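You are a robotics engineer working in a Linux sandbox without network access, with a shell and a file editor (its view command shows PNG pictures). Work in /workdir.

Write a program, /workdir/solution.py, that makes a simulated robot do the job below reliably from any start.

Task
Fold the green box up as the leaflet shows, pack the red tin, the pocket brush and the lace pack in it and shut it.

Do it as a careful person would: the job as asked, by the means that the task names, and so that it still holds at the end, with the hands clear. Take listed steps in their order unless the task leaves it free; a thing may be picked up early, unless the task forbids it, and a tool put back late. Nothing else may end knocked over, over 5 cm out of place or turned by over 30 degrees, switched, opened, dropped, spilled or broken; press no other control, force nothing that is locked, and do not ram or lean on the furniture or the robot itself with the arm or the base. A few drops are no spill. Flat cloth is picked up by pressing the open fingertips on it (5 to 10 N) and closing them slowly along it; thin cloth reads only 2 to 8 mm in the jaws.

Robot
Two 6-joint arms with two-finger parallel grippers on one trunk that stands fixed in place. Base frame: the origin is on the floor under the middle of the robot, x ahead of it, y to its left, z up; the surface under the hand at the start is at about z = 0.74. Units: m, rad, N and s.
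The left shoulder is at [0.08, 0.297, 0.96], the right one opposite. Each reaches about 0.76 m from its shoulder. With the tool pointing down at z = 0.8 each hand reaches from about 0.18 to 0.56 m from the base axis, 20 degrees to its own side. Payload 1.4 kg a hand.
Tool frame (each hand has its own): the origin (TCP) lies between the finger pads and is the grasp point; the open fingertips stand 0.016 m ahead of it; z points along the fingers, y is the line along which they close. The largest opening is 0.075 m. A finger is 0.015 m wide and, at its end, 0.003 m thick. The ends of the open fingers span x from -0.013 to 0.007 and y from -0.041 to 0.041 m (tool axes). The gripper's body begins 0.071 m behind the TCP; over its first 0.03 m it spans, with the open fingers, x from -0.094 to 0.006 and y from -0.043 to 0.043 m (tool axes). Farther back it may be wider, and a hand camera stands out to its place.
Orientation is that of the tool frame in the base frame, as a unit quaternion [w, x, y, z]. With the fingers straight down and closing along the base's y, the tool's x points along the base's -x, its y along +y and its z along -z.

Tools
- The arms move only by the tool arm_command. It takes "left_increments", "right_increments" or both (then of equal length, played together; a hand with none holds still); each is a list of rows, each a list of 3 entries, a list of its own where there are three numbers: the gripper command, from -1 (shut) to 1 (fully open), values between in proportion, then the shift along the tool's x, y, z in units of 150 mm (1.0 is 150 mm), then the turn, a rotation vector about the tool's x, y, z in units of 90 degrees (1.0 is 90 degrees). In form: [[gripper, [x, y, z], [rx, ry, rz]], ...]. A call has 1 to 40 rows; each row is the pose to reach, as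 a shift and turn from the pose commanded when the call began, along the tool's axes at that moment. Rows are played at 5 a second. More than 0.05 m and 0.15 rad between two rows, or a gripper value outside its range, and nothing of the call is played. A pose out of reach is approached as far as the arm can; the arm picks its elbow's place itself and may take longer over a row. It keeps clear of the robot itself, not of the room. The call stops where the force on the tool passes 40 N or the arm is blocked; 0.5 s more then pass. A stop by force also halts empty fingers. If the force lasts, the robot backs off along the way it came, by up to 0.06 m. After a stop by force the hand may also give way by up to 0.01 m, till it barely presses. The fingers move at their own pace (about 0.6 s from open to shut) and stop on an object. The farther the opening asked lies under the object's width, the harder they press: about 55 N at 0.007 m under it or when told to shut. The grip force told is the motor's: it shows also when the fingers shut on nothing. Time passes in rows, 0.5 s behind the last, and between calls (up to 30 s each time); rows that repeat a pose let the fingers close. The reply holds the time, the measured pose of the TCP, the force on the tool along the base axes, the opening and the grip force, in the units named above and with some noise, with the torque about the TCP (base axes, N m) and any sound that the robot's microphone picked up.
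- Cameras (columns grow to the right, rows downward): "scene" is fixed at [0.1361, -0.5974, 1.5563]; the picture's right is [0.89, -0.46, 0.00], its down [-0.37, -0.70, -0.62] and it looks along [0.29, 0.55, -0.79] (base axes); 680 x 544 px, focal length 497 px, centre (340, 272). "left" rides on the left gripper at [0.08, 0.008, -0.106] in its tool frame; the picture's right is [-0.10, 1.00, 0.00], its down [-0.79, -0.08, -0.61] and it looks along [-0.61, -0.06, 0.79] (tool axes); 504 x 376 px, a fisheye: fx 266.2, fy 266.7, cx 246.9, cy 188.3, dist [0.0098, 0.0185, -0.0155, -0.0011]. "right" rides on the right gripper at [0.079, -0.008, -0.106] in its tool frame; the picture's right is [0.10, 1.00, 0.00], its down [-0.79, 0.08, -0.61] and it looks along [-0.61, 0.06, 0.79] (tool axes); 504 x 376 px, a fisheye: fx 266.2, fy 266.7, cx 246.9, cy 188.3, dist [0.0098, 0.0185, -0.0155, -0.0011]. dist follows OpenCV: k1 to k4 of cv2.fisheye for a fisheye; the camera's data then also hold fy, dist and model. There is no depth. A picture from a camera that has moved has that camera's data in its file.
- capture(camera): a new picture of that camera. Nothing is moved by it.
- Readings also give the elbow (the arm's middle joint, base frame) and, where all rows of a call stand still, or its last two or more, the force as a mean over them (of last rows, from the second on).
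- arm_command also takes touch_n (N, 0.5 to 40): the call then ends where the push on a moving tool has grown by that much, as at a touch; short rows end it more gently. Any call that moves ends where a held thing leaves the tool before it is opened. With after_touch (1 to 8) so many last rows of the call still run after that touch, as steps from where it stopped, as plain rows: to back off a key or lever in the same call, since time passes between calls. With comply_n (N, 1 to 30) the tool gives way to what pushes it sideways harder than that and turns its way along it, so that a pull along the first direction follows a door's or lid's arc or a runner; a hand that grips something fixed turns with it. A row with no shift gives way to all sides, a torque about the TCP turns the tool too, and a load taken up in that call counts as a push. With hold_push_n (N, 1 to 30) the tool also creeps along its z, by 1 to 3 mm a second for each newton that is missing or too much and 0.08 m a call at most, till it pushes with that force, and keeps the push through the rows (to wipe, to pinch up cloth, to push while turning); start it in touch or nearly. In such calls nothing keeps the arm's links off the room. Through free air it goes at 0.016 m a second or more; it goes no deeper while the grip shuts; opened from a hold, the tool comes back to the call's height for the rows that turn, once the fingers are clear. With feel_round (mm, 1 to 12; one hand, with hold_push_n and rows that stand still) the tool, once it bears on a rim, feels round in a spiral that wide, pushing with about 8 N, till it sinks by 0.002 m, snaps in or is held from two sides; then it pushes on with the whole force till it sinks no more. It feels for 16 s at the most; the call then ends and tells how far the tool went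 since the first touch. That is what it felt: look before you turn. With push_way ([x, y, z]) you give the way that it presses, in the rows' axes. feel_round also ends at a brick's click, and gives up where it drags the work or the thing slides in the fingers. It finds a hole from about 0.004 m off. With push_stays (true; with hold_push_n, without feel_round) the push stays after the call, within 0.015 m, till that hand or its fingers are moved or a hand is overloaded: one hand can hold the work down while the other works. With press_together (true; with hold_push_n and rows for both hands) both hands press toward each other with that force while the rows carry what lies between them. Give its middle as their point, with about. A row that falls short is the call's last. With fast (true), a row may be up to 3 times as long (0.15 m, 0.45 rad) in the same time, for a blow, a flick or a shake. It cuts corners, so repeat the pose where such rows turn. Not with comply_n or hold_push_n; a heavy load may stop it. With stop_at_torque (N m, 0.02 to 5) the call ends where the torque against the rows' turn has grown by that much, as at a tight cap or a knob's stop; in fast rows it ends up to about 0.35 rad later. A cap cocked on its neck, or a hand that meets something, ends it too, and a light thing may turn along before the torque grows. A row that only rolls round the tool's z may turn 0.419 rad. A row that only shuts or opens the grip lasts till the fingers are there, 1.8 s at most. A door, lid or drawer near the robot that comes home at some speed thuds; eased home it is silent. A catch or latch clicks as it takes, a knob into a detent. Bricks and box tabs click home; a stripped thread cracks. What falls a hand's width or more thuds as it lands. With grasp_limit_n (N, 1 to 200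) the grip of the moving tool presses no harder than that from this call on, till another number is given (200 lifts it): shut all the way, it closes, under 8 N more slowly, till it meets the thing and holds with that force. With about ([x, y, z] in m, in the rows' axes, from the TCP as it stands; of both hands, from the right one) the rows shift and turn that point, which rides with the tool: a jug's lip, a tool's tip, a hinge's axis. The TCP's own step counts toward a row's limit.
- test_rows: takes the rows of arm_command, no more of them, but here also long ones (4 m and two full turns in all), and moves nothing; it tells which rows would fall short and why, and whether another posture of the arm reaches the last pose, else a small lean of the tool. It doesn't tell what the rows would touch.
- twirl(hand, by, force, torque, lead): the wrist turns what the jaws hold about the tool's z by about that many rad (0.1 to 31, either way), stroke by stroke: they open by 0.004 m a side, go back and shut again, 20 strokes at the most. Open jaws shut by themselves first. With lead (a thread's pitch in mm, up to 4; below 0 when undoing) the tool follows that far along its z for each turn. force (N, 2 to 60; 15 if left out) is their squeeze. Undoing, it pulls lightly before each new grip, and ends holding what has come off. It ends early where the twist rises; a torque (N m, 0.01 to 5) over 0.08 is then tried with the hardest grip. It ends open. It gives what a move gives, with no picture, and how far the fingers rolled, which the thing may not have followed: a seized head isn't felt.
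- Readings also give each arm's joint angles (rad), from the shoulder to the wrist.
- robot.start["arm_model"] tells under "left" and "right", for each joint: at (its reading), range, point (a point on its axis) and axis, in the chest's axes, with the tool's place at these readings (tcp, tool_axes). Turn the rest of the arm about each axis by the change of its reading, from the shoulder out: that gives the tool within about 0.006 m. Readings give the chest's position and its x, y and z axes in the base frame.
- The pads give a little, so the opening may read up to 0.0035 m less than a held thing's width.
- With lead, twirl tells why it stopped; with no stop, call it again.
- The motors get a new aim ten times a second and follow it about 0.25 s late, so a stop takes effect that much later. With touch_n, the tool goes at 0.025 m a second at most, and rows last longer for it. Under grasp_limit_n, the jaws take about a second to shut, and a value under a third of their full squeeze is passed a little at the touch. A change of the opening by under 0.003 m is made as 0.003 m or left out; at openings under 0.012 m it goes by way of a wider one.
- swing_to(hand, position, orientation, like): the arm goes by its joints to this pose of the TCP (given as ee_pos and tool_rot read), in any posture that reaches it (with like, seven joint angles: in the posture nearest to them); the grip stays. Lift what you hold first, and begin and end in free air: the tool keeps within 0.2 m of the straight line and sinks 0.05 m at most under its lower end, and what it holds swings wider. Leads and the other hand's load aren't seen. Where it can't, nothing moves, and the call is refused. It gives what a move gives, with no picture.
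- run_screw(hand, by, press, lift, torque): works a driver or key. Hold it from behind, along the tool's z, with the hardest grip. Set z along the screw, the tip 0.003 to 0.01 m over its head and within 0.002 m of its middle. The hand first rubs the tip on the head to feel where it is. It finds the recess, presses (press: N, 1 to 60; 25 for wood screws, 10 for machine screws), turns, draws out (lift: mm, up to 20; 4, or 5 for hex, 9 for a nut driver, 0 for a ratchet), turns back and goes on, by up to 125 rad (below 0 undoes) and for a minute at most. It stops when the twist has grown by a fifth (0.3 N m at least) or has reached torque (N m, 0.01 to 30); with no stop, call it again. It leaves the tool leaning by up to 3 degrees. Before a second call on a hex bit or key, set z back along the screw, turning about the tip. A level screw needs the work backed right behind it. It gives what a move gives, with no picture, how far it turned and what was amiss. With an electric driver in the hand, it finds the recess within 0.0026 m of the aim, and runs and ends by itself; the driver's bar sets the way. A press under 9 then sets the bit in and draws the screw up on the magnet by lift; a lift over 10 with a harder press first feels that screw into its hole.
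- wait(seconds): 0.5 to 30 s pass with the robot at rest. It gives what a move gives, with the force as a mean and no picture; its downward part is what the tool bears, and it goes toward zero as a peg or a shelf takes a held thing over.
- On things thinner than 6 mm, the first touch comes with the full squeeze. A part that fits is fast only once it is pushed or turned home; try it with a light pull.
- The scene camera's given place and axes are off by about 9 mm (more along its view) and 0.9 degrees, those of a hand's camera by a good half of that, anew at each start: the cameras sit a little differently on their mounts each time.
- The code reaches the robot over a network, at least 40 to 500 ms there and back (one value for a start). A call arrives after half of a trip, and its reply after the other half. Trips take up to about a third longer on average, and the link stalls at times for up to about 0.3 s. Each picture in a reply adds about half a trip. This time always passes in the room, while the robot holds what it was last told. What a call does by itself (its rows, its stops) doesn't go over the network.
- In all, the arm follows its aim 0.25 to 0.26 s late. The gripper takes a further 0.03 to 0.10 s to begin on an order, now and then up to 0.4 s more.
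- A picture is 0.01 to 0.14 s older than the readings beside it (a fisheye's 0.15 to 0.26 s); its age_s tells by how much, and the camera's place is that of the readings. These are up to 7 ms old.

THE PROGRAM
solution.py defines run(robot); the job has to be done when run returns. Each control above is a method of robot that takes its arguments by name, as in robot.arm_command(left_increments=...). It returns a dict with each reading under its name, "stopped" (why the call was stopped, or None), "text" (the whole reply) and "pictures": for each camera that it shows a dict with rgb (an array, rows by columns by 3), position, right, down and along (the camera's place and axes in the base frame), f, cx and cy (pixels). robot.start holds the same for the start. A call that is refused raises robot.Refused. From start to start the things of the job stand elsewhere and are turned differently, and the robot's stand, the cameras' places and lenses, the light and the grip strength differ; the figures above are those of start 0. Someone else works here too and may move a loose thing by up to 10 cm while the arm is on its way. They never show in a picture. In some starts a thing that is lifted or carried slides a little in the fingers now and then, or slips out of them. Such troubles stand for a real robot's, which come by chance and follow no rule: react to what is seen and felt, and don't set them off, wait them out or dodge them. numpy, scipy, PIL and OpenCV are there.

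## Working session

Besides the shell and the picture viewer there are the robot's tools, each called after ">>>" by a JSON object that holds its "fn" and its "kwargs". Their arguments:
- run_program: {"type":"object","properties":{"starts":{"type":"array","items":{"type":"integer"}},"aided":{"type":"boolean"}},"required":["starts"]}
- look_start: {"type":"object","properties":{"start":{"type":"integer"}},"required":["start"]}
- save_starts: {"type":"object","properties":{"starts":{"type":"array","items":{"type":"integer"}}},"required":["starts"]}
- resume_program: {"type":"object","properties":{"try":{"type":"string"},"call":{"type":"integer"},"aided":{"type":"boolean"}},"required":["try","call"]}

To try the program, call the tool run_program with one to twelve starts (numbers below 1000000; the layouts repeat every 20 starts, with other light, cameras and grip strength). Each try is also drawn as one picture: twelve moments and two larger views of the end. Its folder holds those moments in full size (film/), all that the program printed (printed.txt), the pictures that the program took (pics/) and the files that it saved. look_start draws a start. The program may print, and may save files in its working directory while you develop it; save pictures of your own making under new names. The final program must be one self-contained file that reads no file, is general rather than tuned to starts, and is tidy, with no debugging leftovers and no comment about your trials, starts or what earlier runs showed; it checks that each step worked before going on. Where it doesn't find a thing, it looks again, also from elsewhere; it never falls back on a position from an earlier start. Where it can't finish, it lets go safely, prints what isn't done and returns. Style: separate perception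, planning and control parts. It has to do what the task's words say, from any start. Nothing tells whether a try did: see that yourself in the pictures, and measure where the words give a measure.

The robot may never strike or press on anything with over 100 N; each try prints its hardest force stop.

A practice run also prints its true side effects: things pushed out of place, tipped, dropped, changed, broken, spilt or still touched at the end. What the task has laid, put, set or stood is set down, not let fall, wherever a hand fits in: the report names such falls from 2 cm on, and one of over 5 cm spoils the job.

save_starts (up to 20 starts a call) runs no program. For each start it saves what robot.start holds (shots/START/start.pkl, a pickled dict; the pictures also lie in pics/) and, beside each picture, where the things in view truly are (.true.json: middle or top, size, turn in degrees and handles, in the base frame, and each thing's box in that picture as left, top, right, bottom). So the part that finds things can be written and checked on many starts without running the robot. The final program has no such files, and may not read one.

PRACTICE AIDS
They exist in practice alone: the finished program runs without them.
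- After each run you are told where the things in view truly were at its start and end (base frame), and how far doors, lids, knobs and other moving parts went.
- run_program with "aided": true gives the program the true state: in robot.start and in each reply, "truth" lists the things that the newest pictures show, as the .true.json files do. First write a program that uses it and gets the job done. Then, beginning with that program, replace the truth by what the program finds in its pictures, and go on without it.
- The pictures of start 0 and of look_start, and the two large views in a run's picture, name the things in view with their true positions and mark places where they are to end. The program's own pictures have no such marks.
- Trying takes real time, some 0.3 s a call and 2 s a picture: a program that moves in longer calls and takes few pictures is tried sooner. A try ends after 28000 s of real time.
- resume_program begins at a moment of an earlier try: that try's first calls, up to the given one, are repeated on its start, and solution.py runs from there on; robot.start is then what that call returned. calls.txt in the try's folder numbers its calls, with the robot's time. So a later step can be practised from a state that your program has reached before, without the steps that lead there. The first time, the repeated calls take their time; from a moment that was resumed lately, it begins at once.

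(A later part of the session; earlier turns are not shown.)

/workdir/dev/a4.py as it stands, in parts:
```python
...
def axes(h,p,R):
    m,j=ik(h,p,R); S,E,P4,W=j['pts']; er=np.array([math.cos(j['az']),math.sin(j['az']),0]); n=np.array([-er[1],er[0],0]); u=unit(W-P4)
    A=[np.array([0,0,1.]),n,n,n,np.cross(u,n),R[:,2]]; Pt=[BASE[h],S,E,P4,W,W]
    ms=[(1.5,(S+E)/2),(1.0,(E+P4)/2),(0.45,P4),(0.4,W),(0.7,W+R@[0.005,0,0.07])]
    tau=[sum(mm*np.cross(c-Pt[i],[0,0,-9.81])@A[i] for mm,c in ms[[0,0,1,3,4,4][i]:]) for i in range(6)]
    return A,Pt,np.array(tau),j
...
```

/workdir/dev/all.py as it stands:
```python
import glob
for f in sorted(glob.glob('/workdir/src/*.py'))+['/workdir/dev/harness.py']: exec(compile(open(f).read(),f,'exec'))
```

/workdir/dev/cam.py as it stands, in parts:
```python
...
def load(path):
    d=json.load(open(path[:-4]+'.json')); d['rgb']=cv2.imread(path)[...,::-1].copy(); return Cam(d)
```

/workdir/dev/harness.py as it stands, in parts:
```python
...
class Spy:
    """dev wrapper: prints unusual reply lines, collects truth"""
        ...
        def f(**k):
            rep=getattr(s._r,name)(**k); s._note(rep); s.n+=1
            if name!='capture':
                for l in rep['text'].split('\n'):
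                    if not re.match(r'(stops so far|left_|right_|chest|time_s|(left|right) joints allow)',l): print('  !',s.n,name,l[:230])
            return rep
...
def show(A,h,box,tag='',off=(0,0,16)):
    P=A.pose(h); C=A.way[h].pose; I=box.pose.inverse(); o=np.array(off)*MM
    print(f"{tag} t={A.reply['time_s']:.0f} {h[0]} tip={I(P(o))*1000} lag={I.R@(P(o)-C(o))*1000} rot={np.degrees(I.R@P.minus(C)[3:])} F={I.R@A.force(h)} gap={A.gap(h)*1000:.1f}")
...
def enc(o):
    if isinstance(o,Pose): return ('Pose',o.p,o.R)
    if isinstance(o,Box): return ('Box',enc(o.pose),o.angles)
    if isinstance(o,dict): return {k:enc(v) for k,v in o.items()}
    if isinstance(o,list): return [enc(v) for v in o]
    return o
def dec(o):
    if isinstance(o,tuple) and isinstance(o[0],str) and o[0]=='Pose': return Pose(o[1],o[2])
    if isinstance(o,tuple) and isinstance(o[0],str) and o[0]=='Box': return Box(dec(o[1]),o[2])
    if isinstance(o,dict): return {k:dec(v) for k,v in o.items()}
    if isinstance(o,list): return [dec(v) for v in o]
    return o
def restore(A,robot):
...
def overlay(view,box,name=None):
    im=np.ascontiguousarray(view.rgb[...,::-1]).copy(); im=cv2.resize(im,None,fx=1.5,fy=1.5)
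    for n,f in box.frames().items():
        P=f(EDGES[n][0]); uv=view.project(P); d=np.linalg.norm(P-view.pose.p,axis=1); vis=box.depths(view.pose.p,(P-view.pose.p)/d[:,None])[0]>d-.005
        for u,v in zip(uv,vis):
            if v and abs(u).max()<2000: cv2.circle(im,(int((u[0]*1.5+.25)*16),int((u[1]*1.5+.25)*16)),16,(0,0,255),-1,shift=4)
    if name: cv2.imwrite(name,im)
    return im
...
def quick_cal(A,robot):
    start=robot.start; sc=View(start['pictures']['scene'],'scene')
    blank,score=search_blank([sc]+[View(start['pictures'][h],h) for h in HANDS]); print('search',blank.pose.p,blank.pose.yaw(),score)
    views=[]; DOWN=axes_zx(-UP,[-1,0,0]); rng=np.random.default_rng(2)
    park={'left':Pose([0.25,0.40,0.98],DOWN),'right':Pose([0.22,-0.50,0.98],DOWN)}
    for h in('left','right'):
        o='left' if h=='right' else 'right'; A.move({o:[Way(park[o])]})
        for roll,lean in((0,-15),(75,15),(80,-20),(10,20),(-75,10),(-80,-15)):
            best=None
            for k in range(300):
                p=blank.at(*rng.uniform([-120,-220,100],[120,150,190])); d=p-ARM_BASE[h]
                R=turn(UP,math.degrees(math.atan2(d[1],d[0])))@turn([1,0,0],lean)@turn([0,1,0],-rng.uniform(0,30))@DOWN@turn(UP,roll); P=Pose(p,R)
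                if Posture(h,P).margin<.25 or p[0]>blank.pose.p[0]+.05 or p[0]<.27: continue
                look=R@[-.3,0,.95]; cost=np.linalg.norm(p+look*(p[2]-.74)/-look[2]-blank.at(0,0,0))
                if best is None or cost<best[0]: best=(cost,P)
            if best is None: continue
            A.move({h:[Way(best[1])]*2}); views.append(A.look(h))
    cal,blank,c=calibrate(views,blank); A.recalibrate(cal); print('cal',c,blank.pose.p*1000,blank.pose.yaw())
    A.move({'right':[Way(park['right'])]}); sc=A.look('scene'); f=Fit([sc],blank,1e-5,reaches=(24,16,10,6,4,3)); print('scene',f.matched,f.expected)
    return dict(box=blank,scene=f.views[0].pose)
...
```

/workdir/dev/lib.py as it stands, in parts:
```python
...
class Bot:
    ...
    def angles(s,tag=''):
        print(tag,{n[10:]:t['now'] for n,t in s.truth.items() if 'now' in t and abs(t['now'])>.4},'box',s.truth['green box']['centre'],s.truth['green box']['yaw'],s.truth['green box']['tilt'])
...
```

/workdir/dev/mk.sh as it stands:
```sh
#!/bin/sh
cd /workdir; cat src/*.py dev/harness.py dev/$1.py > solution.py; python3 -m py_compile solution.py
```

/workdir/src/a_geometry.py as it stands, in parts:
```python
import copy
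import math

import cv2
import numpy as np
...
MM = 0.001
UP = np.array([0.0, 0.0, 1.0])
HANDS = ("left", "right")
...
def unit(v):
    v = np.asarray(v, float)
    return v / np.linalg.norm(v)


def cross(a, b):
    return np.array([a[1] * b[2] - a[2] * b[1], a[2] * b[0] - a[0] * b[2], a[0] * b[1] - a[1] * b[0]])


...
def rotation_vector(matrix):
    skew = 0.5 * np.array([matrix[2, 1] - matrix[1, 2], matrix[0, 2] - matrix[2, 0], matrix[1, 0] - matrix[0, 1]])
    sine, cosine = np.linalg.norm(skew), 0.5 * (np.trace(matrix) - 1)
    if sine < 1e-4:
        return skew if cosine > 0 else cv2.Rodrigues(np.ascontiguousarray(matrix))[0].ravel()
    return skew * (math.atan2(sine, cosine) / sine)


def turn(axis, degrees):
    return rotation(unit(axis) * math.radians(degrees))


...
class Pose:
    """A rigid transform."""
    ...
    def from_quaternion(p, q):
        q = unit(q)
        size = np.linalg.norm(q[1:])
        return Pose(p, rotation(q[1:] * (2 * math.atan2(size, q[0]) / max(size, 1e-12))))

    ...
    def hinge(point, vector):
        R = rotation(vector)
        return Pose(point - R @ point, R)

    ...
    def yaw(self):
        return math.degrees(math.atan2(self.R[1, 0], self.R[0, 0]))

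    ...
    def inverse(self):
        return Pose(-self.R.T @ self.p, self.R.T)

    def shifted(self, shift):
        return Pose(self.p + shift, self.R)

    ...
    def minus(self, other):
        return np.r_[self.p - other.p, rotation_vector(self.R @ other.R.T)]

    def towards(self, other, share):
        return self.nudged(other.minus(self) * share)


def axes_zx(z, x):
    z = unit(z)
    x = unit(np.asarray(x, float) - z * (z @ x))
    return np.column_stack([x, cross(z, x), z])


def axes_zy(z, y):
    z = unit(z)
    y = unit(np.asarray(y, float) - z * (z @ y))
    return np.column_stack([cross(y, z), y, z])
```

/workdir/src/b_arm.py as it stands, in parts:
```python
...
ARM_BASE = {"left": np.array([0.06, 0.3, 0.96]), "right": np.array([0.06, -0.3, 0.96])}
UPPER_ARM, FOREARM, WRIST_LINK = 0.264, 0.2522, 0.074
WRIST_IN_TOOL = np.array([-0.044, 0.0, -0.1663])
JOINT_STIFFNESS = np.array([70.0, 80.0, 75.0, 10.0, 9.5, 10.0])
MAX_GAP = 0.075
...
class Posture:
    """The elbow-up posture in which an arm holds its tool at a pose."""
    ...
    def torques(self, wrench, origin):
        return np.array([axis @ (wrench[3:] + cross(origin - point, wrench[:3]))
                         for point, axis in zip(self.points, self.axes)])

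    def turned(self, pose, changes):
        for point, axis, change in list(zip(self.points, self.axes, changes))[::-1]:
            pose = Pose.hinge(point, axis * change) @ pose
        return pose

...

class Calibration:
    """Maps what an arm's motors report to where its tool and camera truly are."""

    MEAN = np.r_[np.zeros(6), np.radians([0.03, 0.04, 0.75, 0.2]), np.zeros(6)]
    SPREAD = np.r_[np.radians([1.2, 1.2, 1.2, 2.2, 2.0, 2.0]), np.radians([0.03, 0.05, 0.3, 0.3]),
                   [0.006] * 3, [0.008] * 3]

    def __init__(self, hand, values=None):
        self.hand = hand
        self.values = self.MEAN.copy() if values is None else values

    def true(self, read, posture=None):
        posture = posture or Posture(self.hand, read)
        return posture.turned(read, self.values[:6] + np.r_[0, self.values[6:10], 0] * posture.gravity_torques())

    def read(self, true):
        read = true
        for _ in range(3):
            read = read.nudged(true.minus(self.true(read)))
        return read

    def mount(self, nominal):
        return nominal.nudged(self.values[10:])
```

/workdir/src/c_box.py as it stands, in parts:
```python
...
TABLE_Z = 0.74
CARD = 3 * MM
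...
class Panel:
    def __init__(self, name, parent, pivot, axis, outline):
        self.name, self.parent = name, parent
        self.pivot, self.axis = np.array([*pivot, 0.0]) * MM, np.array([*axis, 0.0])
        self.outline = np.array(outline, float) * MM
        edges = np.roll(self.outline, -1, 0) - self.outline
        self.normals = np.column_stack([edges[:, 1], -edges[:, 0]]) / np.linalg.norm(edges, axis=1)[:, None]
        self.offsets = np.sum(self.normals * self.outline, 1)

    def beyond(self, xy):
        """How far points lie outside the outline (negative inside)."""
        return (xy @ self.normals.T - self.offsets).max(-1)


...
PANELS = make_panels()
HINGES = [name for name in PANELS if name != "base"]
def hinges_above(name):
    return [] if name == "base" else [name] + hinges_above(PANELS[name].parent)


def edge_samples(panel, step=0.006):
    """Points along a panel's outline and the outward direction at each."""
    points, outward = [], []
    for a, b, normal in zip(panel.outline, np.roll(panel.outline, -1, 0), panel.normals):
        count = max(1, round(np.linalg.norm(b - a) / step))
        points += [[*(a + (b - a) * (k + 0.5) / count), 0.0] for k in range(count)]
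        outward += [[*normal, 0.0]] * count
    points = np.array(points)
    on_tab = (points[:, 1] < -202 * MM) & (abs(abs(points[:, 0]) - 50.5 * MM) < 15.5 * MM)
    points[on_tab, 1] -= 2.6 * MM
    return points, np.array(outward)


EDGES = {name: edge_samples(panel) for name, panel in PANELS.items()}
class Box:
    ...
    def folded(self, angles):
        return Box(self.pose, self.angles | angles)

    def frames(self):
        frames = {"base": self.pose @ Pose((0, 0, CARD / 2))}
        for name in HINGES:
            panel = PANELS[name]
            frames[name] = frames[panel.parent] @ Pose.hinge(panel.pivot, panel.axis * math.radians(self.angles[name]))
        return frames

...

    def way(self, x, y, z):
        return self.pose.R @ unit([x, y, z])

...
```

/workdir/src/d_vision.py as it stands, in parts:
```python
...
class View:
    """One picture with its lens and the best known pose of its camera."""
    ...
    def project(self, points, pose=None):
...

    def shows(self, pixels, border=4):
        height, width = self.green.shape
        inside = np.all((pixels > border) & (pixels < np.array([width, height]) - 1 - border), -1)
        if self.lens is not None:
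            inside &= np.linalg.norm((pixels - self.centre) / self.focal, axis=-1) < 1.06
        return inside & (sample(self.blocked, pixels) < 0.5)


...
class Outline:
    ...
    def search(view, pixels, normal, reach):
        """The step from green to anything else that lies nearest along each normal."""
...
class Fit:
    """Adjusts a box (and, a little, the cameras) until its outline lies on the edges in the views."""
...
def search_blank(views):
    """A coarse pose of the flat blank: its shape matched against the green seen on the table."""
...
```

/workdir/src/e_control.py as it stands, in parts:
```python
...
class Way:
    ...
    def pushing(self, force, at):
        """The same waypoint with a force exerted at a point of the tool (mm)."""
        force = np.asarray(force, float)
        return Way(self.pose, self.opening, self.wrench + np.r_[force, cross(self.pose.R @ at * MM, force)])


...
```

View /workdir/v/m.png

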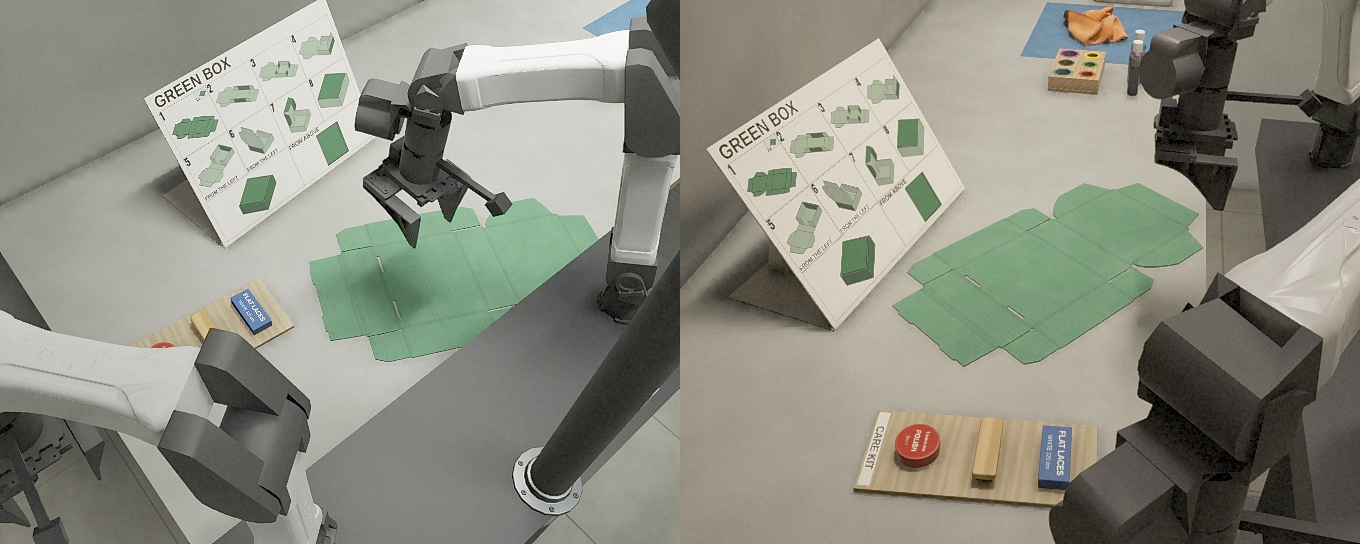

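```bash
cd /workdir; python3 - <<'E'
s=open('src/b_arm.py').read()
s=s.replace('''class Calibration:''','''def forward(hand, joints):
    """The tool pose at given joint angles."""
    heading, lift, elbow, nod, swing, roll = joints
    out = np.array([math.cos(heading), math.sin(heading), 0.0])

    def pitched(angle):
        return math.sin(angle) * out + math.cos(angle) * UP

    link, back = pitched(lift + elbow + nod), pitched(lift + elbow + nod + math.pi / 2)
    wrist = (ARM_BASE[hand] + 0.02 * out + UPPER_ARM * pitched(lift) + FOREARM * pitched(lift + elbow - 0.24)
             + WRIST_LINK * link)
    z = math.cos(swing) * link + math.sin(swing) * cross(UP, out)
    R = axes_zx(z, math.cos(roll) * back + math.sin(roll) * cross(z, back))
    return Pose(wrist - R @ WRIST_IN_TOOL, R)


# Balls (x, y, z, radius in mm, tool frame) that cover one finger, from its pad outward, and the rest of the hand.
FINGER_BALLS = np.array([[4, 1.5, 13, 3], [-3, 1.5, 13, 3], [-10, 1.5, 13, 3], [3, 2.5, 3, 4], [-13, 2.5, 3, 4],
                         [2, 4, -10, 5], [-17, 4, -10, 5], [0, 6, -26, 7], [-22, 6, -26, 7], [-2, 9, -44, 9],
                         [-28, 9, -44, 9], [-5, 12, -62, 12], [-35, 12, -62, 12]]) * MM
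HAND_BALLS = np.array([[x, y, -86, 16] for x in (-9, -32, -56, -79) for y in (-30, 0, 30)]
                      + [[-44, 0, -112, 34], [-44, 0, -140, 34], [-44, 0, -166, 38],
                         [25, 0, -115, 10], [52, 0, -115, 10], [83, 0, -112, 20]]) * MM
FINGER_COUNT = 2 * len(FINGER_BALLS)


def arm_balls(hand, pose, gap):
    """Centres and radii of balls that cover an arm; the fingers' come first."""
    finger = FINGER_BALLS + [0, gap / 2, 0, 0]
    tool = np.vstack([finger, finger * [1, -1, 1, 1], HAND_BALLS])
    posture = Posture(hand, pose)
    _, shoulder, elbow, knuckle, wrist, _ = posture.points
    links = [wrist + 0.05 * posture.axes[4], wrist - 0.05 * posture.axes[4], *np.linspace(knuckle, elbow, 5),
             *np.linspace(elbow, shoulder, 5)[1:]]
    return np.vstack([pose(tool[:, :3]), links]), np.r_[tool[:, 3], 0.034, 0.034, np.full(9, 0.05)]


class Calibration:''')
s=s.replace('''        for _ in range(3):
            read =''','''        for _ in range(rounds):
            read =''').replace("def read(self, true):","def read(self, true, rounds=3):")
open('src/b_arm.py','w').write(s)
s=open('src/c_box.py').read()
s=s.replace('''    def way(self, x, y, z):''','''    def crease(self, name, along=0.0):
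        """A hinge's frame, `along` mm from its middle: x runs out over the unfolded panel, z off its parent."""
        panel = PANELS[name]
        out, corners = cross(UP, panel.axis), panel.outline[np.argsort(panel.reach())[:2]]
        origin = panel.pivot + panel.axis * (np.r_[corners.mean(0), 0] @ panel.axis - along * MM)
        return self.frames()[panel.parent] @ Pose(origin, axes_zx(UP, out))

    def way(self, x, y, z):''')
s=s.replace('''    def beyond(self, xy):''','''        self.length = self.reach().max() / MM

    def reach(self):
        """How far each corner lies out from the hinge."""
        return (self.outline - self.pivot[:2]) @ cross(UP, self.axis)[:2]

    def beyond(self, xy):''').replace("self.outline, 1)\n\n        self.length","self.outline, 1)\n        self.length")
s=s.replace('''def edge_samples(''','''def family(name):
    """A panel and all that hang on it."""
    return [other for other in HINGES if name in hinges_above(other)]


def edge_samples(''')
open('src/c_box.py','w').write(s)
E
rm src/e_control.py
cat > src/e_planning.py <<'E'
# =============================================================================
# Planning: waypoints, free space and ways through it
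# =============================================================================

TIP = (-3, 0, 16)


class Way:
    """A waypoint: a true tool pose, the opening and the wrench that the tool exerts there."""

    def __init__(self, pose, opening, wrench=None):
        self.pose, self.opening = pose, opening
        self.wrench = np.zeros(6) if wrench is None else wrench

    def pushing(self, force, at=TIP):
        """The same waypoint with a force exerted at a point of the tool (mm)."""
        force = np.asarray(force, float)
        return Way(self.pose, self.opening, self.wrench + np.r_[force, cross(self.pose.R @ at * MM, force)])

    def backed(self, distance):
        """The waypoint some mm back along the fingers."""
        return Way(self.pose.shifted(-self.pose.R[:, 2] * distance * MM), self.opening)

    def raised(self, height):
        return Way(self.pose.shifted(UP * height * MM), self.opening)


def place(R, point, opening, at=TIP):
    """The waypoint that puts a point of the tool (mm) on a point of the room, with an opening in mm."""
    return Way(Pose(np.asarray(point) - R @ at * MM, R), opening * MM)


class Stroke:
    """Waypoints that are played in one go, at a speed in mm a row, and a pause after them."""

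    def __init__(self, ways, speed=10, hold=0.0, **options):
        self.ways, self.speed, self.hold, self.options = ways, speed, hold, options


class Slab:
    """A cuboid to keep clear of."""

    def __init__(self, pose, size):
        self.pose, self.half = pose, np.array(size) / 2

    def distance(self, points):
        outside = abs((points - self.pose.p) @ self.pose.R) - self.half
        return np.linalg.norm(np.maximum(outside, 0), axis=-1) + np.minimum(outside.max(-1), 0)


ROBOT_PLATE = Slab(Pose((-0.04, 0, 0.885)), (0.32, 0.8, 0.05))
ROBOT_POST = Slab(Pose((0, 0, 1.3)), (0.08, 0.08, 0.8))


def other(hand):
    return HANDS[1 - HANDS.index(hand)]


class Planner:
    """Judges and finds moves among the box, the other things on the table and the robot itself."""

    def __init__(self, arms):
        self.arms, self.slabs = arms, {}
        self.box, self.frames = None, {}

    def set_box(self, box):
        self.box, self.frames = box, box.frames()

    def posture(self, hand, pose):
        return Posture(hand, self.arms.calibration[hand].read(pose, 1))

    def clearance(self, hand, way, touched=None, partner=None):
        """The least gap to anything; the fingers may meet the table and the `touched` panels and things."""
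        centres, radii = arm_balls(hand, way.pose, way.opening)
        skip = 0 if touched is None else FINGER_COUNT
        gaps = centres[:, 2] - TABLE_Z
        gaps[:skip] = np.inf
        for name, frame in self.frames.items():
            local = (centres - frame.p) @ frame.R
            gap = np.hypot(np.maximum(PANELS[name].beyond(local[:, :2]), 0), local[:, 2]) - CARD / 2
            if skip and (name in touched or frame.R[2, 2] > 0.995 and frame.p[2] < TABLE_Z + 2 * CARD):
                gap[:skip] = np.inf
            gaps = np.minimum(gaps, gap)
        for name, slab in self.slabs.items():
            first = skip if skip and name in touched else 0
            gaps[first:] = np.minimum(gaps[first:], slab.distance(centres[first:]))
        for slab in (ROBOT_PLATE, ROBOT_POST):
            gaps[:-4] = np.minimum(gaps[:-4], slab.distance(centres[:-4]) - 0.01)
        if partner is not None:
            others, sizes = arm_balls(other(hand), partner.pose, partner.opening)
            gaps = np.minimum(gaps, (np.linalg.norm(centres[:, None] - others, axis=-1) - sizes).min(1) - 0.015)
        return float((gaps - radii).min())

    def rate(self, hand, strokes, touched=(), partner=None, floor=-np.inf):
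        """How comfortable a move is: 1 is ample, below 0 cannot be done."""
        ways = [way for stroke in strokes for way in stroke.ways]
        ways = ways[::max(1, len(ways) // 8)] + [stroke.ways[-1] for stroke in strokes]
        rating, joints = 1.0, []
        for way in ways:
            posture = self.posture(hand, way.pose)
            joints.append(posture.joints)
            rating = min(rating, (posture.margin - 0.03) / 0.25)
            if rating <= floor:
                return rating
        if np.ptp(joints, axis=0)[5] > 3.4:
            return -1.0
        for way in ways:
            rating = min(rating, self.clearance(hand, way, touched, partner) / 0.012)
            if rating <= floor:
                break
        return rating

    def choose(self, options, touched=(), partner=None):
        """The best of some (penalty, hand, strokes), with its rating."""
        best = (-np.inf, -np.inf, None, None)
        for penalty, hand, strokes in sorted(options, key=lambda option: option[0]):
            if 1 - penalty <= best[0]:
                break
            rating = self.rate(hand, strokes, touched, partner, floor=max(best[0] + penalty, 0))
            if rating > 0 and rating - penalty > best[0]:
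                best = (rating - penalty, rating, hand, strokes)
        return best[1:]

    def lifted(self, hand, way, height):
        """A reachable waypoint about `height` above another."""
        inward = unit((ARM_BASE[hand] - way.pose.p) * [1, 1, 0])
        for pull in np.arange(0, 0.2, 0.02):
            pose = way.pose.shifted(UP * height + inward * pull)
            if self.posture(hand, pose).margin > 0.05:
                return Way(pose, way.opening)
        return way

    def sweep(self, hand, start, goal):
        """Waypoints along which the joints turn evenly."""
        arm = self.arms.calibration[hand]
        first, last = (Posture(hand, arm.read(way.pose)).joints for way in (start, goal))
        count = math.ceil(max(np.max(abs(last - first) * [1.6, 1.6, 1.3, 1, 1, 1]) / 0.115, 1))
        return [Way(arm.true(forward(hand, first + (last - first) * share)),
                    start.opening + (goal.opening - start.opening) * share)
                for share in np.arange(1, count) / count] + [goal]

    def transit(self, hand, goal):
        """A free way from where a hand is to a waypoint, lifted as high as that takes."""
        start, partner = self.arms.way[hand], self.arms.way[other(hand)]
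        start = Way(start.pose, start.opening)
        wanted = min(0.015, *(self.clearance(hand, way, None, partner) - 0.002 for way in (start, goal)))
        best = (-np.inf, None)
        for level in (None, 0.86, 0.9, 0.95, 1.0, 1.06):
            stops = [start, goal]
            if level:
                stops[1:1] = [self.lifted(hand, way, level - way.pose.p[2]) for way in stops if way.pose.p[2] < level]
            path = [way for a, b in zip(stops, stops[1:]) for way in self.sweep(hand, a, b)]
            gap = min(self.clearance(hand, way, None, partner) for way in path)
            if gap >= wanted:
                return path
            best = max(best, (gap, path), key=lambda found: found[0])
        return best[1]


E
cat > src/f_folds.py <<'E'
# =============================================================================
# Planning: the strokes that fold a crease
# =============================================================================

KEEP = 0.57  # the share of a held fold that the card keeps


def polar(radius, degrees):
    return radius * np.array([math.cos(math.radians(degrees)), math.sin(math.radians(degrees))])


def spaced(first, last, step):
    return np.linspace(first, last, max(1, math.ceil(abs(last - first) / step)) + 1)


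class Stance:
    """How a hand stands at a crease: spun about its fingers, and tilted along the crease.

    Points are (x, z) in mm in the crease's frame; `lean` turns the hand the way the crease folds.
    """

    def __init__(self, crease, spin, tilt):
        self.crease = crease
        self.R = turn((1, 0, 0), tilt) @ axes_zy(-UP, (1, 0, 0)) @ turn(UP, spin)
        self.outer = round(self.R[0, 1])
        slope = self.R[2, 0] if abs(tilt) < 60 else 0
        self.corner = -3 if abs(slope) < 0.05 else 7 if slope < 0 else -13

    def way(self, point, lean, gap, finger=0, opening=None, force=(0, 0)):
        """Puts the outer (1) or inner (-1) fingertip, or the middle between them (0), on a point."""
        at = (self.corner, self.outer * finger * gap / 2, 16)
        way = place(self.crease.R @ turn((0, -1, 0), lean) @ self.R, self.crease([point[0] * MM, 0, point[1] * MM]),
                    gap if opening is None else opening, at)
        return way.pushing(self.crease.R @ [force[0], 0, force[1]], at)


def pry(stance, length, angle, top):
    """Lifts a panel off the table: one fingertip presses it by the crease, the other grips its edge."""
    foot, gap = 5.0, length - 5.0

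    def held(lean, opening, press):
        point = polar(foot, lean) + polar(1.5, lean + 90)
        return stance.way(point, lean - 3, gap, -1, opening, (0, -press))

    def spread(height, inner=0.0, outer=0.0):
        way = stance.way((foot - 2, height), -2.8, gap + 6, -1, force=(0, -inner))
        return way.pushing(-UP * outer, (stance.corner, stance.outer * (gap + 6) / 2, 16))

    rest = 0.55 * top
    return [Stroke([spread(30 + length * math.sin(math.radians(angle))), spread(10)], 10),
            Stroke([spread(1.5), spread(1.5, 18, 3)], 5),
            Stroke([held(0, 0, 18).pushing(-UP * 3, (stance.corner, stance.outer * gap / 2, 16))], 10, grasp_limit_n=13),
            Stroke([held(lean, 0, 20) for lean in spaced(0, top, 10)], 6, hold=2.0),
            Stroke([held(top, 0, 8), held(rest + 3, 0, 8)], 10),
            Stroke([held(rest + 3, gap + 12, 0), held(rest + 3, gap + 12, 0).backed(25)], 10, grasp_limit_n=200)]


def swing(stance, radius, angle, top, press, hold):
    """Turns a clamped panel about its crease, holds it there, eases it back and lets go."""
    def held(at, gap=0, force=0):
        return stance.way(polar(radius, at), at - 90, gap).pushing(-UP * force)

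    rest = max(KEEP * top + 3, min(angle, 80))
    return [Stroke([held(at, 0, press) for at in spaced(angle, top, 12)], 11, hold=hold),
            Stroke([held(at) for at in spaced(top, rest, 12)] + [held(rest, gap) for gap in (12, 20, 28)], 12)]


def raise_and_swing(stance, length, angle, top):
    """Shuts the jaws on a half-raised panel while lifting with its edge, then swings it on to `top`."""
    depth = min(length * math.sin(math.radians(angle)) - 3, 24)

    def closing(at, slack=0.0, force=0.0):
        gap = depth / math.tan(math.radians(at)) + 3 / math.sin(math.radians(at))
        tip = polar(length, at) + [1.5 + slack, -depth]
        return stance.way(tip, 0, min(gap + 2 * slack, 75), 1, force=(0, -force))

    around = closing(angle, 6)
    gaps = spaced(depth / math.tan(math.radians(angle)), 0, 3.5)
    strokes = [Stroke([around.backed(depth + 15), around], 10),
               Stroke([closing(math.degrees(math.atan2(depth, gap)), 0, 3) for gap in gaps], 6),
               *swing(stance, length - depth, 90, top, 4, 7.0)]
    return strokes + [Stroke([strokes[-1].ways[-1].backed(depth + 15)], 15)]


def press_over(stance, length, angle, top):
    """Presses on the edge of a standing panel and walks it over and down."""
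    def on_edge(at, force, above=0.0):
        tip = polar(length - np.interp(at, (110, 170), (0, 5)), at) + [0, 1.5 * abs(math.cos(math.radians(at))) + above]
        return stance.way(tip, 0, 0, force=(-0.25 * force if 0 < at - angle < 35 else 0, -force))

    rest = KEEP * top
    return [Stroke([on_edge(angle, 0, 25), on_edge(angle, 0, 5)], 10),
            Stroke([on_edge(angle, 7)] * 2, 4),
            Stroke([on_edge(at, 7) for at in spaced(angle, top, 8)], 5, hold=8.0),
            Stroke([on_edge(at, 2) for at in spaced(top, rest + 15, 10)] + [on_edge(rest + 15, 0, 25)], 8)]


def roll_ear(stance, angle, top):
    """Clamps an upright ear from above and rolls it about its crease."""
    around = stance.way(polar(36, angle), angle - 90, 30)
    strokes = [Stroke([around.backed(40), around], 10), *swing(stance, 36, angle, top, 5, 6.0)]
    return strokes + [Stroke([strokes[-1].ways[-1].backed(40)], 15)]


E
cat > src/g_control.py <<'E'
# =============================================================================
# Control
# =============================================================================

class Arms:
    """Both arms, moved by true tool poses in the base frame."""

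    def __init__(self, robot):
        self.robot, self.reply = robot, robot.start
        self.calibration = {hand: Calibration(hand) for hand in HANDS}
        self.commanded = {hand: self.read(hand) for hand in HANDS}
        self.way = {hand: Way(self.pose(hand), self.gap(hand)) for hand in HANDS}

    def read(self, hand):
        return Pose.from_quaternion(self.reply[hand + "_ee_pos"], self.reply[hand + "_tool_rot"])

    def pose(self, hand):
        return self.calibration[hand].true(self.read(hand))

    def gap(self, hand):
        return self.reply[hand + "_finger_gap"]

    def force(self, hand):
        return np.array(self.reply.get(hand + "_mean force", self.reply[hand + "_contact_force"]))

    def recalibrate(self, calibration):
        self.calibration = calibration
        for hand in HANDS:
            self.way[hand] = Way(calibration[hand].true(self.commanded[hand]), self.way[hand].opening)

    def command(self, hand, way):
        """The motor pose that holds a waypoint: the soft joints are wound up to give its wrench."""
        read = self.calibration[hand].read(way.pose)
        if not way.wrench.any():
            return read
        posture = Posture(hand, read)
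        return posture.turned(read, posture.torques(way.wrench, read.p) / JOINT_STIFFNESS)

    def rows(self, hand, path):
        start = self.commanded[hand]
        return [[min(1.0, max(-1.0, 2 * way.opening / MAX_GAP - 1)), (start.R.T @ (pose.p - start.p) / 0.15).tolist(),
                 (rotation_vector(start.R.T @ pose.R) / (math.pi / 2)).tolist()] for pose, way in path]

    def interpolate(self, hand, ways, speed):
        path = [(self.commanded[hand], self.way[hand])]
        for way in ways:
            begin = path[-1][1]
            changes = np.array([way.pose.minus(begin.pose), self.command(hand, way).minus(path[-1][0])])
            count = max(1, math.ceil(np.linalg.norm(changes[:, :3], axis=1).max() / (speed * MM) - 1e-6),
                        math.ceil(np.linalg.norm(changes[:, 3:], axis=1).max() / min(0.135, speed / 100)))
            for share in np.arange(1, count + 1) / count:
                between = Way(begin.pose.towards(way.pose, share), begin.opening + (way.opening - begin.opening) * share,
                              begin.wrench + (way.wrench - begin.wrench) * share)
                path.append((self.command(hand, between), between))
        return path[1:]

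    def move(self, ways, speed=42, **options):
        """Moves the hands through their waypoints together. Returns why it stopped, if it did."""
        paths = {hand: self.interpolate(hand, own, speed) for hand, own in ways.items()}
        count = max(map(len, paths.values()))
        paths = {hand: path + path[-1:] * (count - len(path)) for hand, path in paths.items()}
        for first in range(0, count, 40):
            part = {hand: path[first:first + 40] for hand, path in paths.items()}
            self.reply = self.robot.arm_command(
                **{hand + "_increments": self.rows(hand, path) for hand, path in part.items()}, **options)
            stopped = self.reply["stopped"]
            for hand, path in part.items():
                self.commanded[hand], self.way[hand] = path[-1]
                if stopped:
                    self.commanded[hand], self.way[hand] = self.read(hand), Way(self.pose(hand), self.gap(hand))
            if stopped:
                row = re.search(r"stopped in row (\d+).*left the tool", self.reply["text"])
                rest = {hand: [way for _, way in path[first + int(row[1]) - 1:]] for hand, path in paths.items()} if row else None
                return self.move(rest, speed, **options) if rest else stopped
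        return None

    def wait(self, seconds):
        self.reply = self.robot.wait(seconds=seconds)

    def play(self, hand, strokes):
        """Plays strokes until one is stopped. Returns why, if one was."""
        for stroke in strokes:
            stopped = self.move({hand: stroke.ways}, stroke.speed, **stroke.options)
            if stopped:
                return stopped
            if stroke.hold:
                self.wait(stroke.hold)
        return None

    def look(self, name):
        view = View(self.robot.capture(camera=name)["pictures"][name], name)
        if name in HANDS:
            view.read, arm = self.read(name), self.calibration[name]
            view.pose = arm.true(view.read) @ arm.mount(view.read.inverse() @ view.given)
        for hand in HANDS:
            view.block(*arm_balls(hand, self.pose(hand), self.gap(hand)), own=hand == name)
        return view


E
python3 - <<'E'
s=open('/workdir/src/a_geometry.py').read().replace("import math\n","import math\nimport re\n"); open('/workdir/src/a_geometry.py','w').write(s)
s=open('/workdir/src/d_vision.py').read()
s=s.replace('''    def shows(self, pixels, border=4):''','''    def block(self, centres, radii, own=False):
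        """Marks the parts of the picture that some balls hide."""
        if own:
            kept = np.r_[:FINGER_COUNT + 15]
            centres, radii = centres[kept], radii[kept] + np.where(kept < FINGER_COUNT, 2 * MM, 5 * MM)
        ring = np.radians(np.arange(0, 360, 30))
        ring = np.outer(np.cos(ring), self.pose.R[:, 0]) + np.outer(np.sin(ring), self.pose.R[:, 1])
        rims = self.project(centres[:, None] + ring * radii[:, None, None]).astype(np.int32)
        ahead = (centres - self.pose.p) @ self.pose.R[:, 2] > radii
        half = FINGER_COUNT // 2
        groups = [np.r_[:half], np.r_[half:2 * half], np.r_[2 * half:2 * half + 12]]
        groups += [np.r_[k - 1, k] for k in range(2 * half + 13, len(centres)) if k != 2 * half + 18]
        for group in groups:
            if ahead[group].any():
                cv2.fillConvexPoly(self.blocked, cv2.convexHull(rims[group[ahead[group]]].reshape(-1, 2)), 1.0)

    def shows(self, pixels, border=4):''')
open('/workdir/src/d_vision.py','w').write(s)
s=open('/workdir/dev/harness.py').read()
s=s.replace("[Way(park[o])]","[Way(park[o],.075)]").replace("[Way(best[1])]","[Way(best[1],.075)]").replace("[Way(park['right'])]","[Way(park['right'],.075)]")
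s=s.replace("    for n,f in box.frames().items():\n        P=f(EDGES","    im[cv2.resize(view.blocked,None,fx=1.5,fy=1.5)>.5,0]+=40\n    for n,f in box.frames().items():\n        P=f(EDGES")
s+='''
NAMES={'front':'front wall','rim':'wall top','inner':'inner wall','back':'back wall','lid':'lid','flap':'tuck flap'}
for _s,_n in((1,'right'),(-1,'left')): NAMES|={('side',_s):_n+' side',('front ear',_s):_n+' front ear',('back ear',_s):_n+' back ear',('wing',_s):_n+' lid wing'}
def tangles(robot):
    out={k:robot.truth['green box '+n]['now'] for k,n in NAMES.items() if 'green box '+n in robot.truth}
    for n,t in robot.truth.items():
        if 'flap' in n and 'now' in t: out['flap']=t['now']
    return out
def short(n): return n[:2] if isinstance(n,str) else ''.join(w[0] for w in n[0].split())+'+-'[n[1]<0]
def astr(a): return ' '.join('%s%.0f'%(short(k),v) for k,v in a.items() if abs(v)>1.5)
def dump(views,box,robot,tag):
    k=len([f for f in os.listdir('.') if f.startswith('obs')])
    pickle.dump(dict(tag=tag,box=enc(box),true=tangles(robot),tbox=robot.truth.get('green box'),views=[{a:enc(b) if a!='blocked' else b>.5 for a,b in v.__dict__.items() if a in('name','rgb','given','pose','focal','centre','lens','doubt','read','blocked')} for v in views]),open('obs%03d.pkl'%k,'wb'))
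'''
open('/workdir/dev/harness.py','w').write(s)
E
cat > dev/t1.py <<'E'
exec(open('/workdir/dev/all.py').read())
st=pickle.load(open('/workdir/shots/9/start.pkl','rb'))
class R: start=st; capture=lambda s,camera: st
A=Arms(R()); P=Planner(A)
for h in HANDS: print(forward(h,Posture(h,A.read(h)).joints).minus(A.read(h)))
box,_=search_blank([A.look('scene')]); P.set_box(box)
cv2.imwrite('/workdir/v/m.png',np.hstack([cv2.resize(overlay(A.look(c),box),(800,620)) for c in('scene','right')]))
for n in HINGES: print(n,box.pose.inverse()(box.crease(n).p)*1000,round(PANELS[n].length,1),end='; ')
t=time.time(); o=[(abs(tl)/100,h,pry(Stance(box.crease(('side',-1),al),sp,tl),57.9,0,45)) for h in HANDS for sp in(0,180) for tl in(0,15,-15) for al in(0,40,-40)]
print(time.time()-t); r=P.choose(o,[('side',-1)]); print(r[:2],time.time()-t); p=P.transit(r[1],r[2][0].ways[0]); print(len(p),time.time()-t)
E
python3 dev/t1.py
```

```text
[-0.  0.  0. -0.  0.  0.]
[ 0.  0. -0. -0.  0. -0.]
front [  0.  -81.5   1.5] 58.0; rim [   0.  -139.5    1.5] 6.8; inner [   0.  -146.3    1.5] 56.1; back [ 0.  81.5  1.5] 58.0; lid [  0.  139.5   1.5] 153.2; flap [  0.  292.7   1.5] 49.7; ('side', 1) [91.5  0.   1.5] 57.9; ('front ear', 1) [121.3 -78.2   1.5] 59.5; ('back ear', 1) [121.2  78.2   1.5] 59.5; ('wing', 1) [ 87.1 215.1   1.5] 49.5; ('side', -1) [-91.5  -0.    1.5] 57.9; ('front ear', -1) [-121.2  -78.2    1.5] 59.5; ('back ear', -1) [-121.3   78.2    1.5] 59.5; ('wing', -1) [-87.1 215.1   1.5] 49.5; 0.03614950180053711
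(1.0, 'right') 0.051709890365600586
13 0.0634615421295166
```

View /workdir/v/m.png

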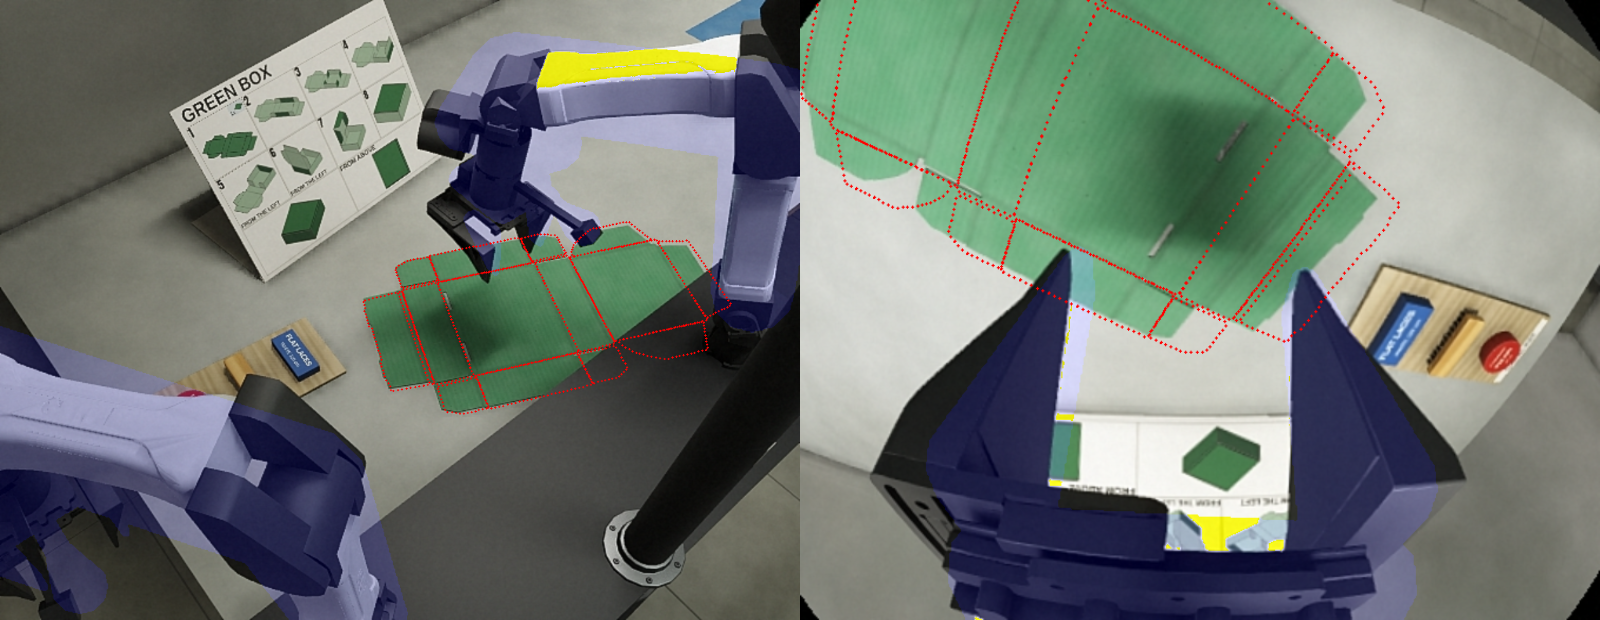

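```bash
cd /workdir; cat >> dev/harness.py <<'E'
class Dev:
    def __init__(s,robot):
        s.robot=Spy(robot); s.A=Arms(s.robot); s.S=restore(s.A,s.robot) or quick_cal(s.A,s.robot); s.P=Planner(s.A); s.P.set_box(s.S['box'])
    box=property(lambda s:s.P.box)
    def save(s): save(s.A,s.robot,**s.S|dict(box=s.box))
    def go(s,h,way):
        r=s.A.move({h:s.P.transit(h,way)}); return r
    def see(s,tag,hands=('right',),guess=None):
        vs=[s.A.look(h) for h in hands]; sc=s.A.look('scene'); sc.pose=s.S['scene']; sc.doubt=(.0005,.001)
        for v in vs: v.doubt=(.001,.004)
        vs.append(sc); ta=tangles(s.robot); pred=s.box.folded(guess or {})
        f=Fit(vs,s.box.folded((guess or {})|ta),.01); d=s.box.pose.inverse()@f.box.pose
        dump(vs,pred,s.robot,tag); s.P.set_box(f.box)
        print(f"{tag} t={s.A.reply['time_s']:.0f} [{astr(f.box.angles)}] moved {d.p[:2]*1000} {d.yaw():.1f} fit {f.matched}/{f.expected}")
    def do(s,tag,options,touched,partner=None,verbose=False):
        r,h,st=s.P.choose(options,touched,partner)
        if h is None: print(tag,'NO PLAN'); return None
        s.go(h,st[0].ways[0])
        for k,x in enumerate(st):
            stop=s.A.play(h,[x])
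            if verbose: show(s.A,h,s.box,f'  {k}',TIP); s.A.look(h); print('     ',astr(tangles(s.robot)),s.A.reply[h+'_finger_force'])
            if stop: break
        print(tag,h,'rating %.2f'%r,end='; '); return h
def stances(box,name,spins,tilts,alongs):
    return [(abs(t)/150+abs(a)/400,Stance(box.crease(name,a),sp,t)) for sp in spins for t in tilts for a in alongs]
def fold_flat(D,name,top,goal,hands=HANDS,verbose=False):
    L=PANELS[name].length; fam=family(name)
    for k in range(6):
        a=D.box.angles[name]; box=D.box
        if a>=goal: return True
        if a<14:
            o=[(p+(50-t)/60,h,pry(st,L,a,t)) for p,st in stances(box,name,(0,180),(0,15,-15),(0,20,-20)) for h in hands for t in(50,42,35)]; tag='pry'
        elif a<62:
            o=[(p+(top-t)/60,h,raise_and_swing(st,L,a,t)) for p,st in stances(box,name,(0,180),(0,20,-20,35,-35),(0,25,-25)) for h in hands for t in {min(top,t) for t in(140,130,120,112)}]; tag='swing'
        else:
            o=[(p,h,press_over(st,L,a,top)) for p,st in stances(box,name,(90,-90),(0,20,-20),(0,20,-20)) for h in hands]; tag='press'
        h=D.do(tag,o,fam,verbose=verbose)
        if not h: return False
        D.see(tag,(h,))
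E
cat > dev/x1.py <<'E'
def run(robot):
    D=Dev(robot); A=D.A
    Lp=axes_zx([0.2,-1,-.75],[0,-1,1]); D.go('left',Way(Pose([.33,.10,.99],Lp),.075)); ims=[]
    for sp,g in((0,.075),(90,.075),(90,0),(-90,.04)):
        D.go('right',Way(Pose([.35,-.08,.82],axes_zx(-UP,[-1,0,0])@turn(UP,sp)),g)); v=A.look('left')
        im=cv2.resize(np.clip((v.rgb[...,::-1]/255.)**.5*255,0,255).astype(np.uint8),None,fx=2,fy=2); pickle.dump((im,enc(v.pose),v.focal,v.centre,v.lens,enc(A.pose('right')),A.gap('right')),open(f'hand{len(ims)}.pkl','wb')); ims.append(im)
    D.go('left',Way(Pose([.27,.2,.98],axes_zx([0.2,-.5,-1],[-.3,1,0])),.075))
    fold_flat(D,('side',-1),140,78,('right',)); fold_flat(D,('side',1),140,78,('right',)); D.save()
E
dev/mk.sh x1
```

```text
(no output)
```

>>> {"fn": "resume_program", "kwargs": {"try": "005_start14", "call": 29, "aided": true}}

```text
start 14: the program ran to its end; ended at 302 s after 111 calls; force stops 0; side effects: none; picture: runs/016_start14/film.png
truly, at the start (base frame, m): green box middle [0.362, -0.159, 0.741], turned 175.0 degrees; red tin middle [0.261, 0.217, 0.757], turned -117.0 degrees; green box inside top [0.362, -0.161, 0.743], turned 175.0 degrees; pocket brush middle [0.337, 0.178, 0.758], turned -117.0 degrees; lace pack middle [0.408, 0.142, 0.756], turned -117.0 degrees; goods board middle [0.328, 0.183, 0.744], turned -117.0 degrees; green box right side middle [0.242, -0.148, 0.741], turned to -0.0 degrees (shut 90.0, open 0.0); green box right front ear middle [0.252, -0.041, 0.741], turned to -0.0 degrees (shut 90.0, open 0.0); green box front wall middle [0.373, -0.049, 0.741], turned to -0.0 degrees (shut 90.0, open 0.0); green box right back ear middle [0.232, -0.255, 0.741], turned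 to 0.0 degrees (shut 90.0, open 0.0); green box back wall middle [0.352, -0.269, 0.741], turned to -0.0 degrees (shut 90.0, open 0.0); green box wall top middle [0.376, -0.017, 0.741], turned to -0.0 degrees (shut 90.0, open 0.0); green box inner wall middle [0.379, 0.015, 0.741], turned to -0.0 degrees (shut 90.0, open 0.0); green box left side middle [0.482, -0.171, 0.741], turned to 0.0 degrees (shut 90.0, open 0.0); green box left front ear middle [0.492, -0.063, 0.741], turned to -0.0 degrees (shut 90.0, open 0.0); green box left back ear middle [0.472, -0.278, 0.741], turned to 0.0 degrees (shut 90.0, open 0.0)
truly, at the end (base frame, m): green box middle [0.45, -0.169, 0.742], turned 156.0 degrees; red tin middle [0.261, 0.217, 0.757], turned -117.0 degrees; green box inside top [0.449, -0.17, 0.743], turned 156.0 degrees; pocket brush middle [0.337, 0.178, 0.758], turned -117.0 degrees; lace pack middle [0.408, 0.142, 0.756], turned -117.0 degrees; green box right side middle [0.339, -0.12, 0.743], turned to 2.7 degrees (shut 90.0, open 0.0); green box right back ear middle [0.296, -0.219, 0.743], turned to 0.2 degrees (shut 90.0, open 0.0); green box right front ear middle [0.382, -0.022, 0.743], turned to 0.4 degrees (shut 90.0, open 0.0); green box back wall middle [0.405, -0.27, 0.741], turned to -0.0 degrees (shut 90.0, open 0.0); green box front wall middle [0.494, -0.067, 0.741], turned to -0.0 degrees (shut 90.0, open 0.0); green box right lid wing middle [0.261, -0.326, 0.742], turned to 0.2 degrees (shut 90.0, open 0.0); green box wall top middle [0.507, -0.038, 0.742], turned to 0.0 degrees (shut 90.0, open 0.0); green box left side middle [0.538, -0.207, 0.77], turned to 81.0 degrees (shut 90.0, open 0.0); green box lid middle [0.363, -0.367,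 0.741], turned to 0.0 degrees (shut 90.0, open 0.0); green box left back ear middle [0.495, -0.306, 0.77], turned to -1.0 degrees (shut 90.0, open 0.0); goods board middle [0.328, 0.183, 0.744], turned -117.0 degrees
truly, parts that move: green box right side turns from 90 (shut) to 0 (open) degrees: -0 at the start, -0 to 3 on the way, 2.7 at the end; green box right front ear turns from 90 (shut) to 0 (open) degrees: -0 at the start, -0 to 0.4 on the way, 0.4 at the end; green box front wall turns from 90 (shut) to 0 (open) degrees: -0 at the start, -0 to 0.3 on the way, -0 at the end; green box right back ear turns from 90 (shut) to 0 (open) degrees: 0 at the start, 0 to 0.2 on the way, 0.2 at the end; green box back wall turns from 90 (shut) to 0 (open) degrees: -0 at the start, -0 to -0 on the way, -0 at the end; green box wall top turns from 90 (shut) to 0 (open) degrees: -0 at the start, -0 to -0 on the way, 0 at the end; green box inner wall turns from 90 (shut) to 0 (open) degrees: -0 at the start, -0 to -0 on the way, 0 at the end; green box left side turns from 90 (shut) to 0 (open) degrees: 0 at the start, 0 to 138.9 on the way, 81 at the end
pry right rating 1.00; pry t=99 [] moved [ 0.6 -0.6] 0.1 fit 252/298
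pry right rating 1.00; pry t=122 [] moved [-1.7 -0. ] -0.2 fit 243/299
pry right rating 1.00; pry t=146 [s-24] moved [-1.   0.3] 0.2 fit 235/288
  ! 72 arm_command stopped in row 19 (right hand): the held thing left the tool; the commanded pose is now the measured one
swing right rating 1.00; swing t=173 [s-82] moved [-0.1  5.2] 0.3 fit 252/402
  ! 82 arm_command right hand out of reach, approached as far as the arm can: row 9 (row 9: the arm would meet the robot's body; short by 0.008 m and 0.017 rad)
pry right rating 1.00; pry t=197 [s+3 s-82] moved [-22.3  -0.4] -3.1 fit 294/306
pry right rating 1.00; pry t=216 [s+3 s-81] moved [-17.8   2.6] -6.1 fit 111/322
pry right rating 0.96; pry t=237 [s+3 s-81] moved [-7.   0.2] -0.8 fit 36/326
pry right rating 0.99; pry t=257 [s+3 s-81] moved [-5.8 -0.9] -1.3 fit 46/340
pry right rating 1.00; pry t=280 [s+3 s-81] moved [-0.7 -2.5] -1.5 fit 49/330
pry right rating 0.95; pry t=300 [s+3 s-81] moved [-1.7 -6.6] 1.1 fit 48/337
CHECKPOINT call 140 016_start14
```

```bash
cd /workdir; cat > dev/t1.py <<'E'
exec(open('/workdir/dev/all.py').read())
ims=[]
for k in range(4):
    im,pose,f,c,l,hp,g=pickle.load(open(f'/workdir/runs/016_start14/hand{k}.pkl','rb'))
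    v=View.__new__(View); v.pose=dec(pose); v.focal,v.centre,v.lens=f,c,l
    C,R=arm_balls('right',dec(hp),g); uv=v.project(C)*2+.5; d=np.linalg.norm(C-v.pose.p,axis=1)
    for u,r in zip(uv,R/d*2*266): cv2.circle(im,(int(u[0]),int(u[1])),int(r),(0,0,255),1)
    m=v.project(dec(hp)([-.03,0,-.06]))*2; x=int(np.clip(m[0]-220,0,560)); y=int(np.clip(m[1]-260,0,300)); ims.append(im[y:y+450,x:x+440])
cv2.imwrite('/workdir/v/m.png',np.hstack(ims))
E
python3 dev/t1.py
```

```text
(no output)
```

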